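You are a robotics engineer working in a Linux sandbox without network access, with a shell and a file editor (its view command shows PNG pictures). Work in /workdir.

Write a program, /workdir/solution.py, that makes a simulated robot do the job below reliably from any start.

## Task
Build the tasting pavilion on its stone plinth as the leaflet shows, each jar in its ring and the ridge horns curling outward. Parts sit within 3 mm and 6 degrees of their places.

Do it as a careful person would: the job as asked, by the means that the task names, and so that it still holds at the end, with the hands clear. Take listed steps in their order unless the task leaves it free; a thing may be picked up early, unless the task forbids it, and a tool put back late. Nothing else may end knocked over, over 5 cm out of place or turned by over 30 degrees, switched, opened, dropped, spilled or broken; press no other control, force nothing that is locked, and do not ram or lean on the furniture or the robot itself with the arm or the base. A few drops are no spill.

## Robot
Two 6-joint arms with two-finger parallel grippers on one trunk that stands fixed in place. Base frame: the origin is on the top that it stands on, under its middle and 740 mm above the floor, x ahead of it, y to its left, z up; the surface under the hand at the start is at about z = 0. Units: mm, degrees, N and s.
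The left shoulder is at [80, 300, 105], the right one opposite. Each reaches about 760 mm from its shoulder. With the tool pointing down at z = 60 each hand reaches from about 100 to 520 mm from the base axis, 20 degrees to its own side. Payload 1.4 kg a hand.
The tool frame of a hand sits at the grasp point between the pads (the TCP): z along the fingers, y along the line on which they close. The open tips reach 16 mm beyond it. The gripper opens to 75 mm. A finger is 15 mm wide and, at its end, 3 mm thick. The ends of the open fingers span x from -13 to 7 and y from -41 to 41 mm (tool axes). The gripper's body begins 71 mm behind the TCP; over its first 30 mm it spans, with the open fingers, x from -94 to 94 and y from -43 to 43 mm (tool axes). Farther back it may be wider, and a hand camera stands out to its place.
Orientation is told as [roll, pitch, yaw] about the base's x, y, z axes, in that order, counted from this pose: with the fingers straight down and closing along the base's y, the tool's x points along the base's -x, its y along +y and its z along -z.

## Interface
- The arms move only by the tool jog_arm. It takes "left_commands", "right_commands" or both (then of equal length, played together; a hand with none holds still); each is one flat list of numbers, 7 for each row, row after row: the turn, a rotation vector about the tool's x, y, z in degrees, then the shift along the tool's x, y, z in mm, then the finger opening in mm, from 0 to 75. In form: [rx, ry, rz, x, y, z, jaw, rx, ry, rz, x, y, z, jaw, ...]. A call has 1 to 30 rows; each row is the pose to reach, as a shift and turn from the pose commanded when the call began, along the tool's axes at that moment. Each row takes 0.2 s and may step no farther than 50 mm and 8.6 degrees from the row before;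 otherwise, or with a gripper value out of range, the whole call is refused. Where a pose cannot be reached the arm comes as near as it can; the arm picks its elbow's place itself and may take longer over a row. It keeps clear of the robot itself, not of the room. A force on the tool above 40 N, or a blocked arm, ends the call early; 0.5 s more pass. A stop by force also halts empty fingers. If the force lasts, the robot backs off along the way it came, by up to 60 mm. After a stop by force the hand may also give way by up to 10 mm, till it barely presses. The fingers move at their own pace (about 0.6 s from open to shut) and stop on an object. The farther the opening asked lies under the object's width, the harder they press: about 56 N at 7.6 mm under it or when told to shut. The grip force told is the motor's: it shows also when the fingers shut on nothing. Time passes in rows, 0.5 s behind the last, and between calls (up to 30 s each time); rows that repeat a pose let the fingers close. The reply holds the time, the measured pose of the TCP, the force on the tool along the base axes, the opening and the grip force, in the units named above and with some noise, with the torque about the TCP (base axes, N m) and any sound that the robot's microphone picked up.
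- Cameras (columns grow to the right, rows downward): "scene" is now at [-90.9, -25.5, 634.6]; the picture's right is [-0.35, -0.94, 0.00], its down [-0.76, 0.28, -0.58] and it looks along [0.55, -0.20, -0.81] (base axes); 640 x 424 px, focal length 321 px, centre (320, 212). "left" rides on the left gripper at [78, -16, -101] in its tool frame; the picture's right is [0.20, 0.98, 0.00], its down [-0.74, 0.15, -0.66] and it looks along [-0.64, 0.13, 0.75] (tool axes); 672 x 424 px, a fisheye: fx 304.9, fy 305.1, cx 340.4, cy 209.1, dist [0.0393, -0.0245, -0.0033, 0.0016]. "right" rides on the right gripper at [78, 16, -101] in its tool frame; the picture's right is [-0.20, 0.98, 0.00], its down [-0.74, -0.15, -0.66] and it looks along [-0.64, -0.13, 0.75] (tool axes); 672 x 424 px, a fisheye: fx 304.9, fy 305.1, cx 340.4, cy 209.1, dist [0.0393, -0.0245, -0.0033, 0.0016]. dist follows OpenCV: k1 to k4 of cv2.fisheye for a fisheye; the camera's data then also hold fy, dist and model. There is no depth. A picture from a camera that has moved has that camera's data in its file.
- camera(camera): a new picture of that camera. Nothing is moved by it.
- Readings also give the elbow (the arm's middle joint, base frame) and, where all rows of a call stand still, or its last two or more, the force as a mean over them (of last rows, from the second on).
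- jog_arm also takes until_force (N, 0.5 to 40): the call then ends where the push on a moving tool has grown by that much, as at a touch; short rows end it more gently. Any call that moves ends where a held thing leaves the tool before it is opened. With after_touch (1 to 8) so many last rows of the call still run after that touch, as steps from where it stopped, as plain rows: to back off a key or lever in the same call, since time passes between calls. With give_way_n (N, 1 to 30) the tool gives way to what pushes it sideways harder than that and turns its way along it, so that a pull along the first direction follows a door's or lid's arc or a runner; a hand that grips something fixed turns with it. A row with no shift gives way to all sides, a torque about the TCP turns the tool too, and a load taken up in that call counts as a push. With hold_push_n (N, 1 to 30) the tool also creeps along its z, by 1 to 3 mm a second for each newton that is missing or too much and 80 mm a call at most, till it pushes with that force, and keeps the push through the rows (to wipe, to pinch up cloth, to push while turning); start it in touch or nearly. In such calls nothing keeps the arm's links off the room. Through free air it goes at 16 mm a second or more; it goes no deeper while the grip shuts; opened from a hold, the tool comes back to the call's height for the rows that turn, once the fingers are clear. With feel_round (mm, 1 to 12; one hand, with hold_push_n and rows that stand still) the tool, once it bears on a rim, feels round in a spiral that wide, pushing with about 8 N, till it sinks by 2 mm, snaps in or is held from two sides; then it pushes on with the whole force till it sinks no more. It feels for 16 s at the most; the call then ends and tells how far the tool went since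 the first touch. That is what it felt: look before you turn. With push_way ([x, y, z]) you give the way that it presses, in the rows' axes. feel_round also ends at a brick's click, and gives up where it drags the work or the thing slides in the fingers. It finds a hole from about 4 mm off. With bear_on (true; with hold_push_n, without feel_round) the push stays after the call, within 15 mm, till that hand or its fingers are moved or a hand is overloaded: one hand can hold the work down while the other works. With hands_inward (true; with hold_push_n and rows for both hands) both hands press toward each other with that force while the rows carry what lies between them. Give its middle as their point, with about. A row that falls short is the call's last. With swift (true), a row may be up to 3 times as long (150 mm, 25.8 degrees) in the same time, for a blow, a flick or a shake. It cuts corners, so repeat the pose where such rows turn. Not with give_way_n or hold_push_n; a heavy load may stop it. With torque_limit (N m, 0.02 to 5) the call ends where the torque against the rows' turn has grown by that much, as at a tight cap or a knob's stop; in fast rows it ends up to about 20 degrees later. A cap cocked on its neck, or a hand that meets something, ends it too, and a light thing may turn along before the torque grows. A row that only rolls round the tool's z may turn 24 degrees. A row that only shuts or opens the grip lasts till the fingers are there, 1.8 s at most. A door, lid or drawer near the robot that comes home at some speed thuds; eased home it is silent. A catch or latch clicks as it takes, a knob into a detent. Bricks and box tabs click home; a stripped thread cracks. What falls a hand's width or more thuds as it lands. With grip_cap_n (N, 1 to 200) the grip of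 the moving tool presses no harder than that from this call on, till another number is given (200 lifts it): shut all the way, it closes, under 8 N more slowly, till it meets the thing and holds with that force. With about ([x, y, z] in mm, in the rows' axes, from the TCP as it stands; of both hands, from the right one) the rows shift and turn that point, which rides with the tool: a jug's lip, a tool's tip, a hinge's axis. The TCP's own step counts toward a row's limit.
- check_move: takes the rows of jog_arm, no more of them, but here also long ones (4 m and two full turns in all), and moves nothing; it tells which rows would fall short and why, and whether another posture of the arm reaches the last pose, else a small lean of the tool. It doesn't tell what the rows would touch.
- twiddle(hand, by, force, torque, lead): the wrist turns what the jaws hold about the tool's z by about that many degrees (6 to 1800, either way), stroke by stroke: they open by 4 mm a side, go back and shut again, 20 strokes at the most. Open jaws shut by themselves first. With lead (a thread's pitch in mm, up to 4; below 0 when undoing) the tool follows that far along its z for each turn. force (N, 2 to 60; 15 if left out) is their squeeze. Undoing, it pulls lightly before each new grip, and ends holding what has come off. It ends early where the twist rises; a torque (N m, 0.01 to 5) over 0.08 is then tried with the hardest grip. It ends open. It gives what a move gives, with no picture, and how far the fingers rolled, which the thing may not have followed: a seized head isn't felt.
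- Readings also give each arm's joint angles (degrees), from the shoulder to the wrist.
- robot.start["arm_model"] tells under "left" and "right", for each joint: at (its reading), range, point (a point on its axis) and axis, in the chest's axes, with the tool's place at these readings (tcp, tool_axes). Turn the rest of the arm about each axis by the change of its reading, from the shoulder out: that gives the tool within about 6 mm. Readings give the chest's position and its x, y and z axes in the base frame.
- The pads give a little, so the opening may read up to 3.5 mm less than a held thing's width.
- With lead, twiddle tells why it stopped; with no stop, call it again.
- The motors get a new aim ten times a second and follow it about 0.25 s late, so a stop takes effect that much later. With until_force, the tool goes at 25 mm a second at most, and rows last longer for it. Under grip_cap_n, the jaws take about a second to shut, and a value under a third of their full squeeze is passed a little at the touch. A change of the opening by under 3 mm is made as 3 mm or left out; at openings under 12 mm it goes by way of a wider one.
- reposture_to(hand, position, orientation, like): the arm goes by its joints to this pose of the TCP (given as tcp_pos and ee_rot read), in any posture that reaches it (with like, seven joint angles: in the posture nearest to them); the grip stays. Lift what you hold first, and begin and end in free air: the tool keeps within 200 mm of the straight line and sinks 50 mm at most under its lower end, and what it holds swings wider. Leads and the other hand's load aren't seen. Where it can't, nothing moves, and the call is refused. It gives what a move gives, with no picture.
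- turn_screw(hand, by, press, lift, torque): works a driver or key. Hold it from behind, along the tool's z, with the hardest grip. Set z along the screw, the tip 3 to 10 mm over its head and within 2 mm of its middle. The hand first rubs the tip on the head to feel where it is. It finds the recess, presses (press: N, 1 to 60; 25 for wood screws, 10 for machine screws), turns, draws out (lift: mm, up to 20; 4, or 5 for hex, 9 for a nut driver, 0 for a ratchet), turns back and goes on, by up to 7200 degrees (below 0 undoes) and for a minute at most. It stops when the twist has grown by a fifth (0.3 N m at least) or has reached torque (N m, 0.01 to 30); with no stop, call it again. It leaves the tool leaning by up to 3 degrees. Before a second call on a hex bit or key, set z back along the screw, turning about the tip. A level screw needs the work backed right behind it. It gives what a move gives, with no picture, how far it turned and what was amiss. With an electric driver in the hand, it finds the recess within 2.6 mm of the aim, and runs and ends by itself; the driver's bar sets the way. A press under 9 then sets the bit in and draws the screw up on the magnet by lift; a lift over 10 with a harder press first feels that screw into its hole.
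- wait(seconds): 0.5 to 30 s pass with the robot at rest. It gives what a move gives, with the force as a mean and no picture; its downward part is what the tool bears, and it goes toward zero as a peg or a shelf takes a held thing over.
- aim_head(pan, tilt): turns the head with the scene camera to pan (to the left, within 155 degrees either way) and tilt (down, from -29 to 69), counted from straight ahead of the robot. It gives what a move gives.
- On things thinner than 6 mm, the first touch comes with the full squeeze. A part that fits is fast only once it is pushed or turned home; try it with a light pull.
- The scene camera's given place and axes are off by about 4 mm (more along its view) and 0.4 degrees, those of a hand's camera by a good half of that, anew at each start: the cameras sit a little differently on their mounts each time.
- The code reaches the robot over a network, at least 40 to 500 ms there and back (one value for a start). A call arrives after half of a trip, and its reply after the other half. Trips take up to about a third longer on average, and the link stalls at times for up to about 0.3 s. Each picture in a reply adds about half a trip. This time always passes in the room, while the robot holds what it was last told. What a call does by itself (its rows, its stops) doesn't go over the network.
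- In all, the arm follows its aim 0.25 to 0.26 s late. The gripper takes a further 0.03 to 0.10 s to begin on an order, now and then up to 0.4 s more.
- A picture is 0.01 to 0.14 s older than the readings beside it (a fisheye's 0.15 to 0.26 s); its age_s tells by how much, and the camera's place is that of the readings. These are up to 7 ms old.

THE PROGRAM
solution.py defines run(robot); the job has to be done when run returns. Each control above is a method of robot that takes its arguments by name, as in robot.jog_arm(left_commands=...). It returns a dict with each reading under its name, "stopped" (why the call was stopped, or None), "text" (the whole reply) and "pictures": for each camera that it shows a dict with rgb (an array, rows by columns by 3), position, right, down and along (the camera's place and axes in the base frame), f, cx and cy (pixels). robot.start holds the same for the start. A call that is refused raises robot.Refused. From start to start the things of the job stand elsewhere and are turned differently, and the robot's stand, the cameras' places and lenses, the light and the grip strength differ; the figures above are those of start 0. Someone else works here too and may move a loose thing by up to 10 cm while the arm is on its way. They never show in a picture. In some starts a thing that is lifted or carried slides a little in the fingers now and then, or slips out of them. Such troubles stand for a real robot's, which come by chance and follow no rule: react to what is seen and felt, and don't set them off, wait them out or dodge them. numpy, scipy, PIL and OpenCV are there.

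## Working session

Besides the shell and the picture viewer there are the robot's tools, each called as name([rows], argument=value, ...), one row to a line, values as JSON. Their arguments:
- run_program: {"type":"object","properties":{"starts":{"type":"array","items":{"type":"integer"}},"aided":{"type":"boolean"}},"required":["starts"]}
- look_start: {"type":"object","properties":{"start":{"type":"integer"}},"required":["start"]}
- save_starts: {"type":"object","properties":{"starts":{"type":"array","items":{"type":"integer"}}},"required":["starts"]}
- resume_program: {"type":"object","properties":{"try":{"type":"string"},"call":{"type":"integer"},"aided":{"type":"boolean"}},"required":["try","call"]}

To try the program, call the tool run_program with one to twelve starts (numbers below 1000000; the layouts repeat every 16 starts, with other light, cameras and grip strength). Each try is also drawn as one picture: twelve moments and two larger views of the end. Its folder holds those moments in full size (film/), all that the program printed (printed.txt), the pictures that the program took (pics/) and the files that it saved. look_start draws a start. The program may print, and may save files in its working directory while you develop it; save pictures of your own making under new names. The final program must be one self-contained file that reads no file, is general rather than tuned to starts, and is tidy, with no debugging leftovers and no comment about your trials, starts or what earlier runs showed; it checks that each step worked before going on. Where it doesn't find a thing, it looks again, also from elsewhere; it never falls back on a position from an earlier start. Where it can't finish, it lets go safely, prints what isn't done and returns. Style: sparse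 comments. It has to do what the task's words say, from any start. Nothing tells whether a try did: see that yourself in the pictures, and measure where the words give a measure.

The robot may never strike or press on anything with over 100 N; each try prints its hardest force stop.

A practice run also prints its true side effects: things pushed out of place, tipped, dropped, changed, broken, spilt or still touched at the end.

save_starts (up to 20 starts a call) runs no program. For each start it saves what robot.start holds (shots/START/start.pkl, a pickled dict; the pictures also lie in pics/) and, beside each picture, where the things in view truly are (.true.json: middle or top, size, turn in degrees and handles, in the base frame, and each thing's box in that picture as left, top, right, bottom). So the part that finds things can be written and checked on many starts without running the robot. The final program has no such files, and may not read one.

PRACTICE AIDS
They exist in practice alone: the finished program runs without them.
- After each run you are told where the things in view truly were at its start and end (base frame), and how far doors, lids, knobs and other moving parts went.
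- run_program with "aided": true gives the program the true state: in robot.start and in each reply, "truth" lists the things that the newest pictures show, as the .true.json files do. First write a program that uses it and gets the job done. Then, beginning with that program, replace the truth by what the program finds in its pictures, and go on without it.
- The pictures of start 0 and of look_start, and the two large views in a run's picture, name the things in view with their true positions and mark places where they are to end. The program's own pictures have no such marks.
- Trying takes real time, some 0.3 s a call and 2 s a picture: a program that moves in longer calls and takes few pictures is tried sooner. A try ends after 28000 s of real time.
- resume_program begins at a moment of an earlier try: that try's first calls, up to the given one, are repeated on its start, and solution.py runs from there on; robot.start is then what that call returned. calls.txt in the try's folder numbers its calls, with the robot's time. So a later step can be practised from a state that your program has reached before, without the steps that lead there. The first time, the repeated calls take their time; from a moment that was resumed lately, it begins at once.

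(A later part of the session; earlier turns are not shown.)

View /workdir/v/end16.png

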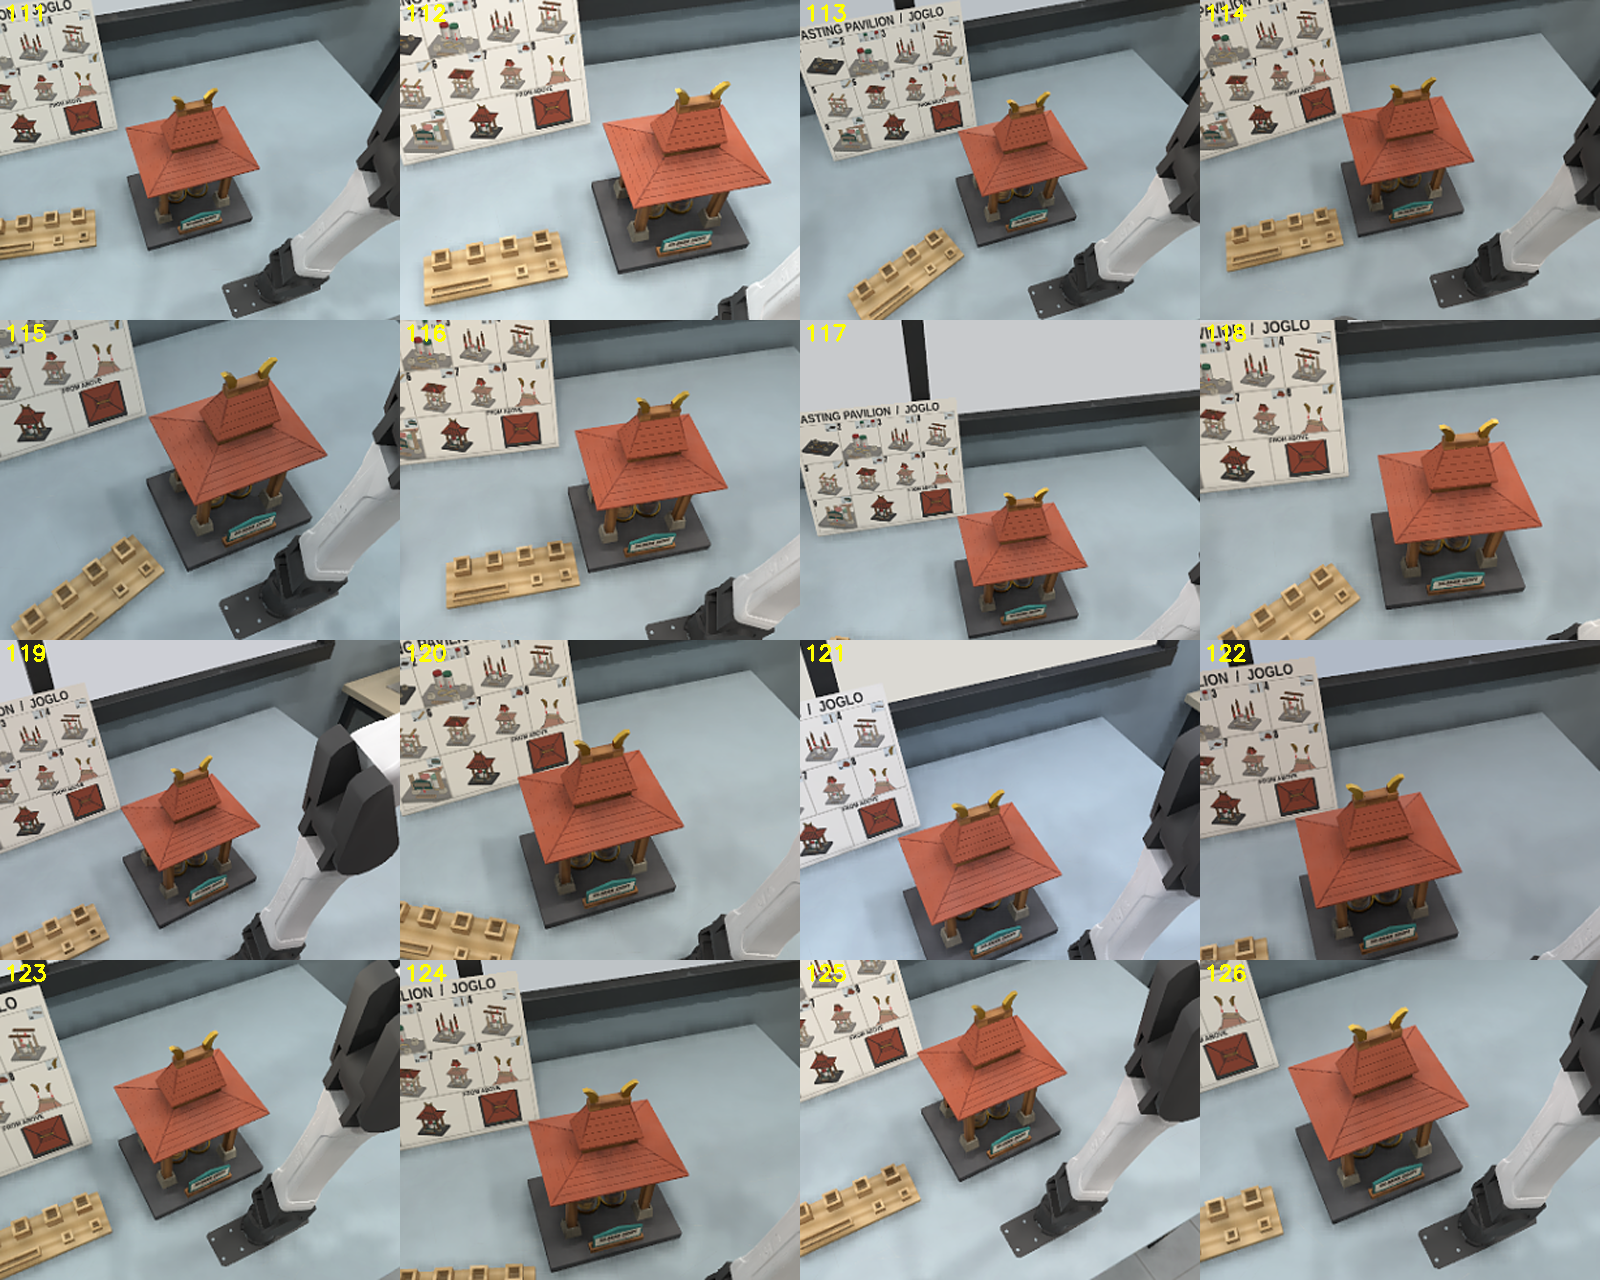

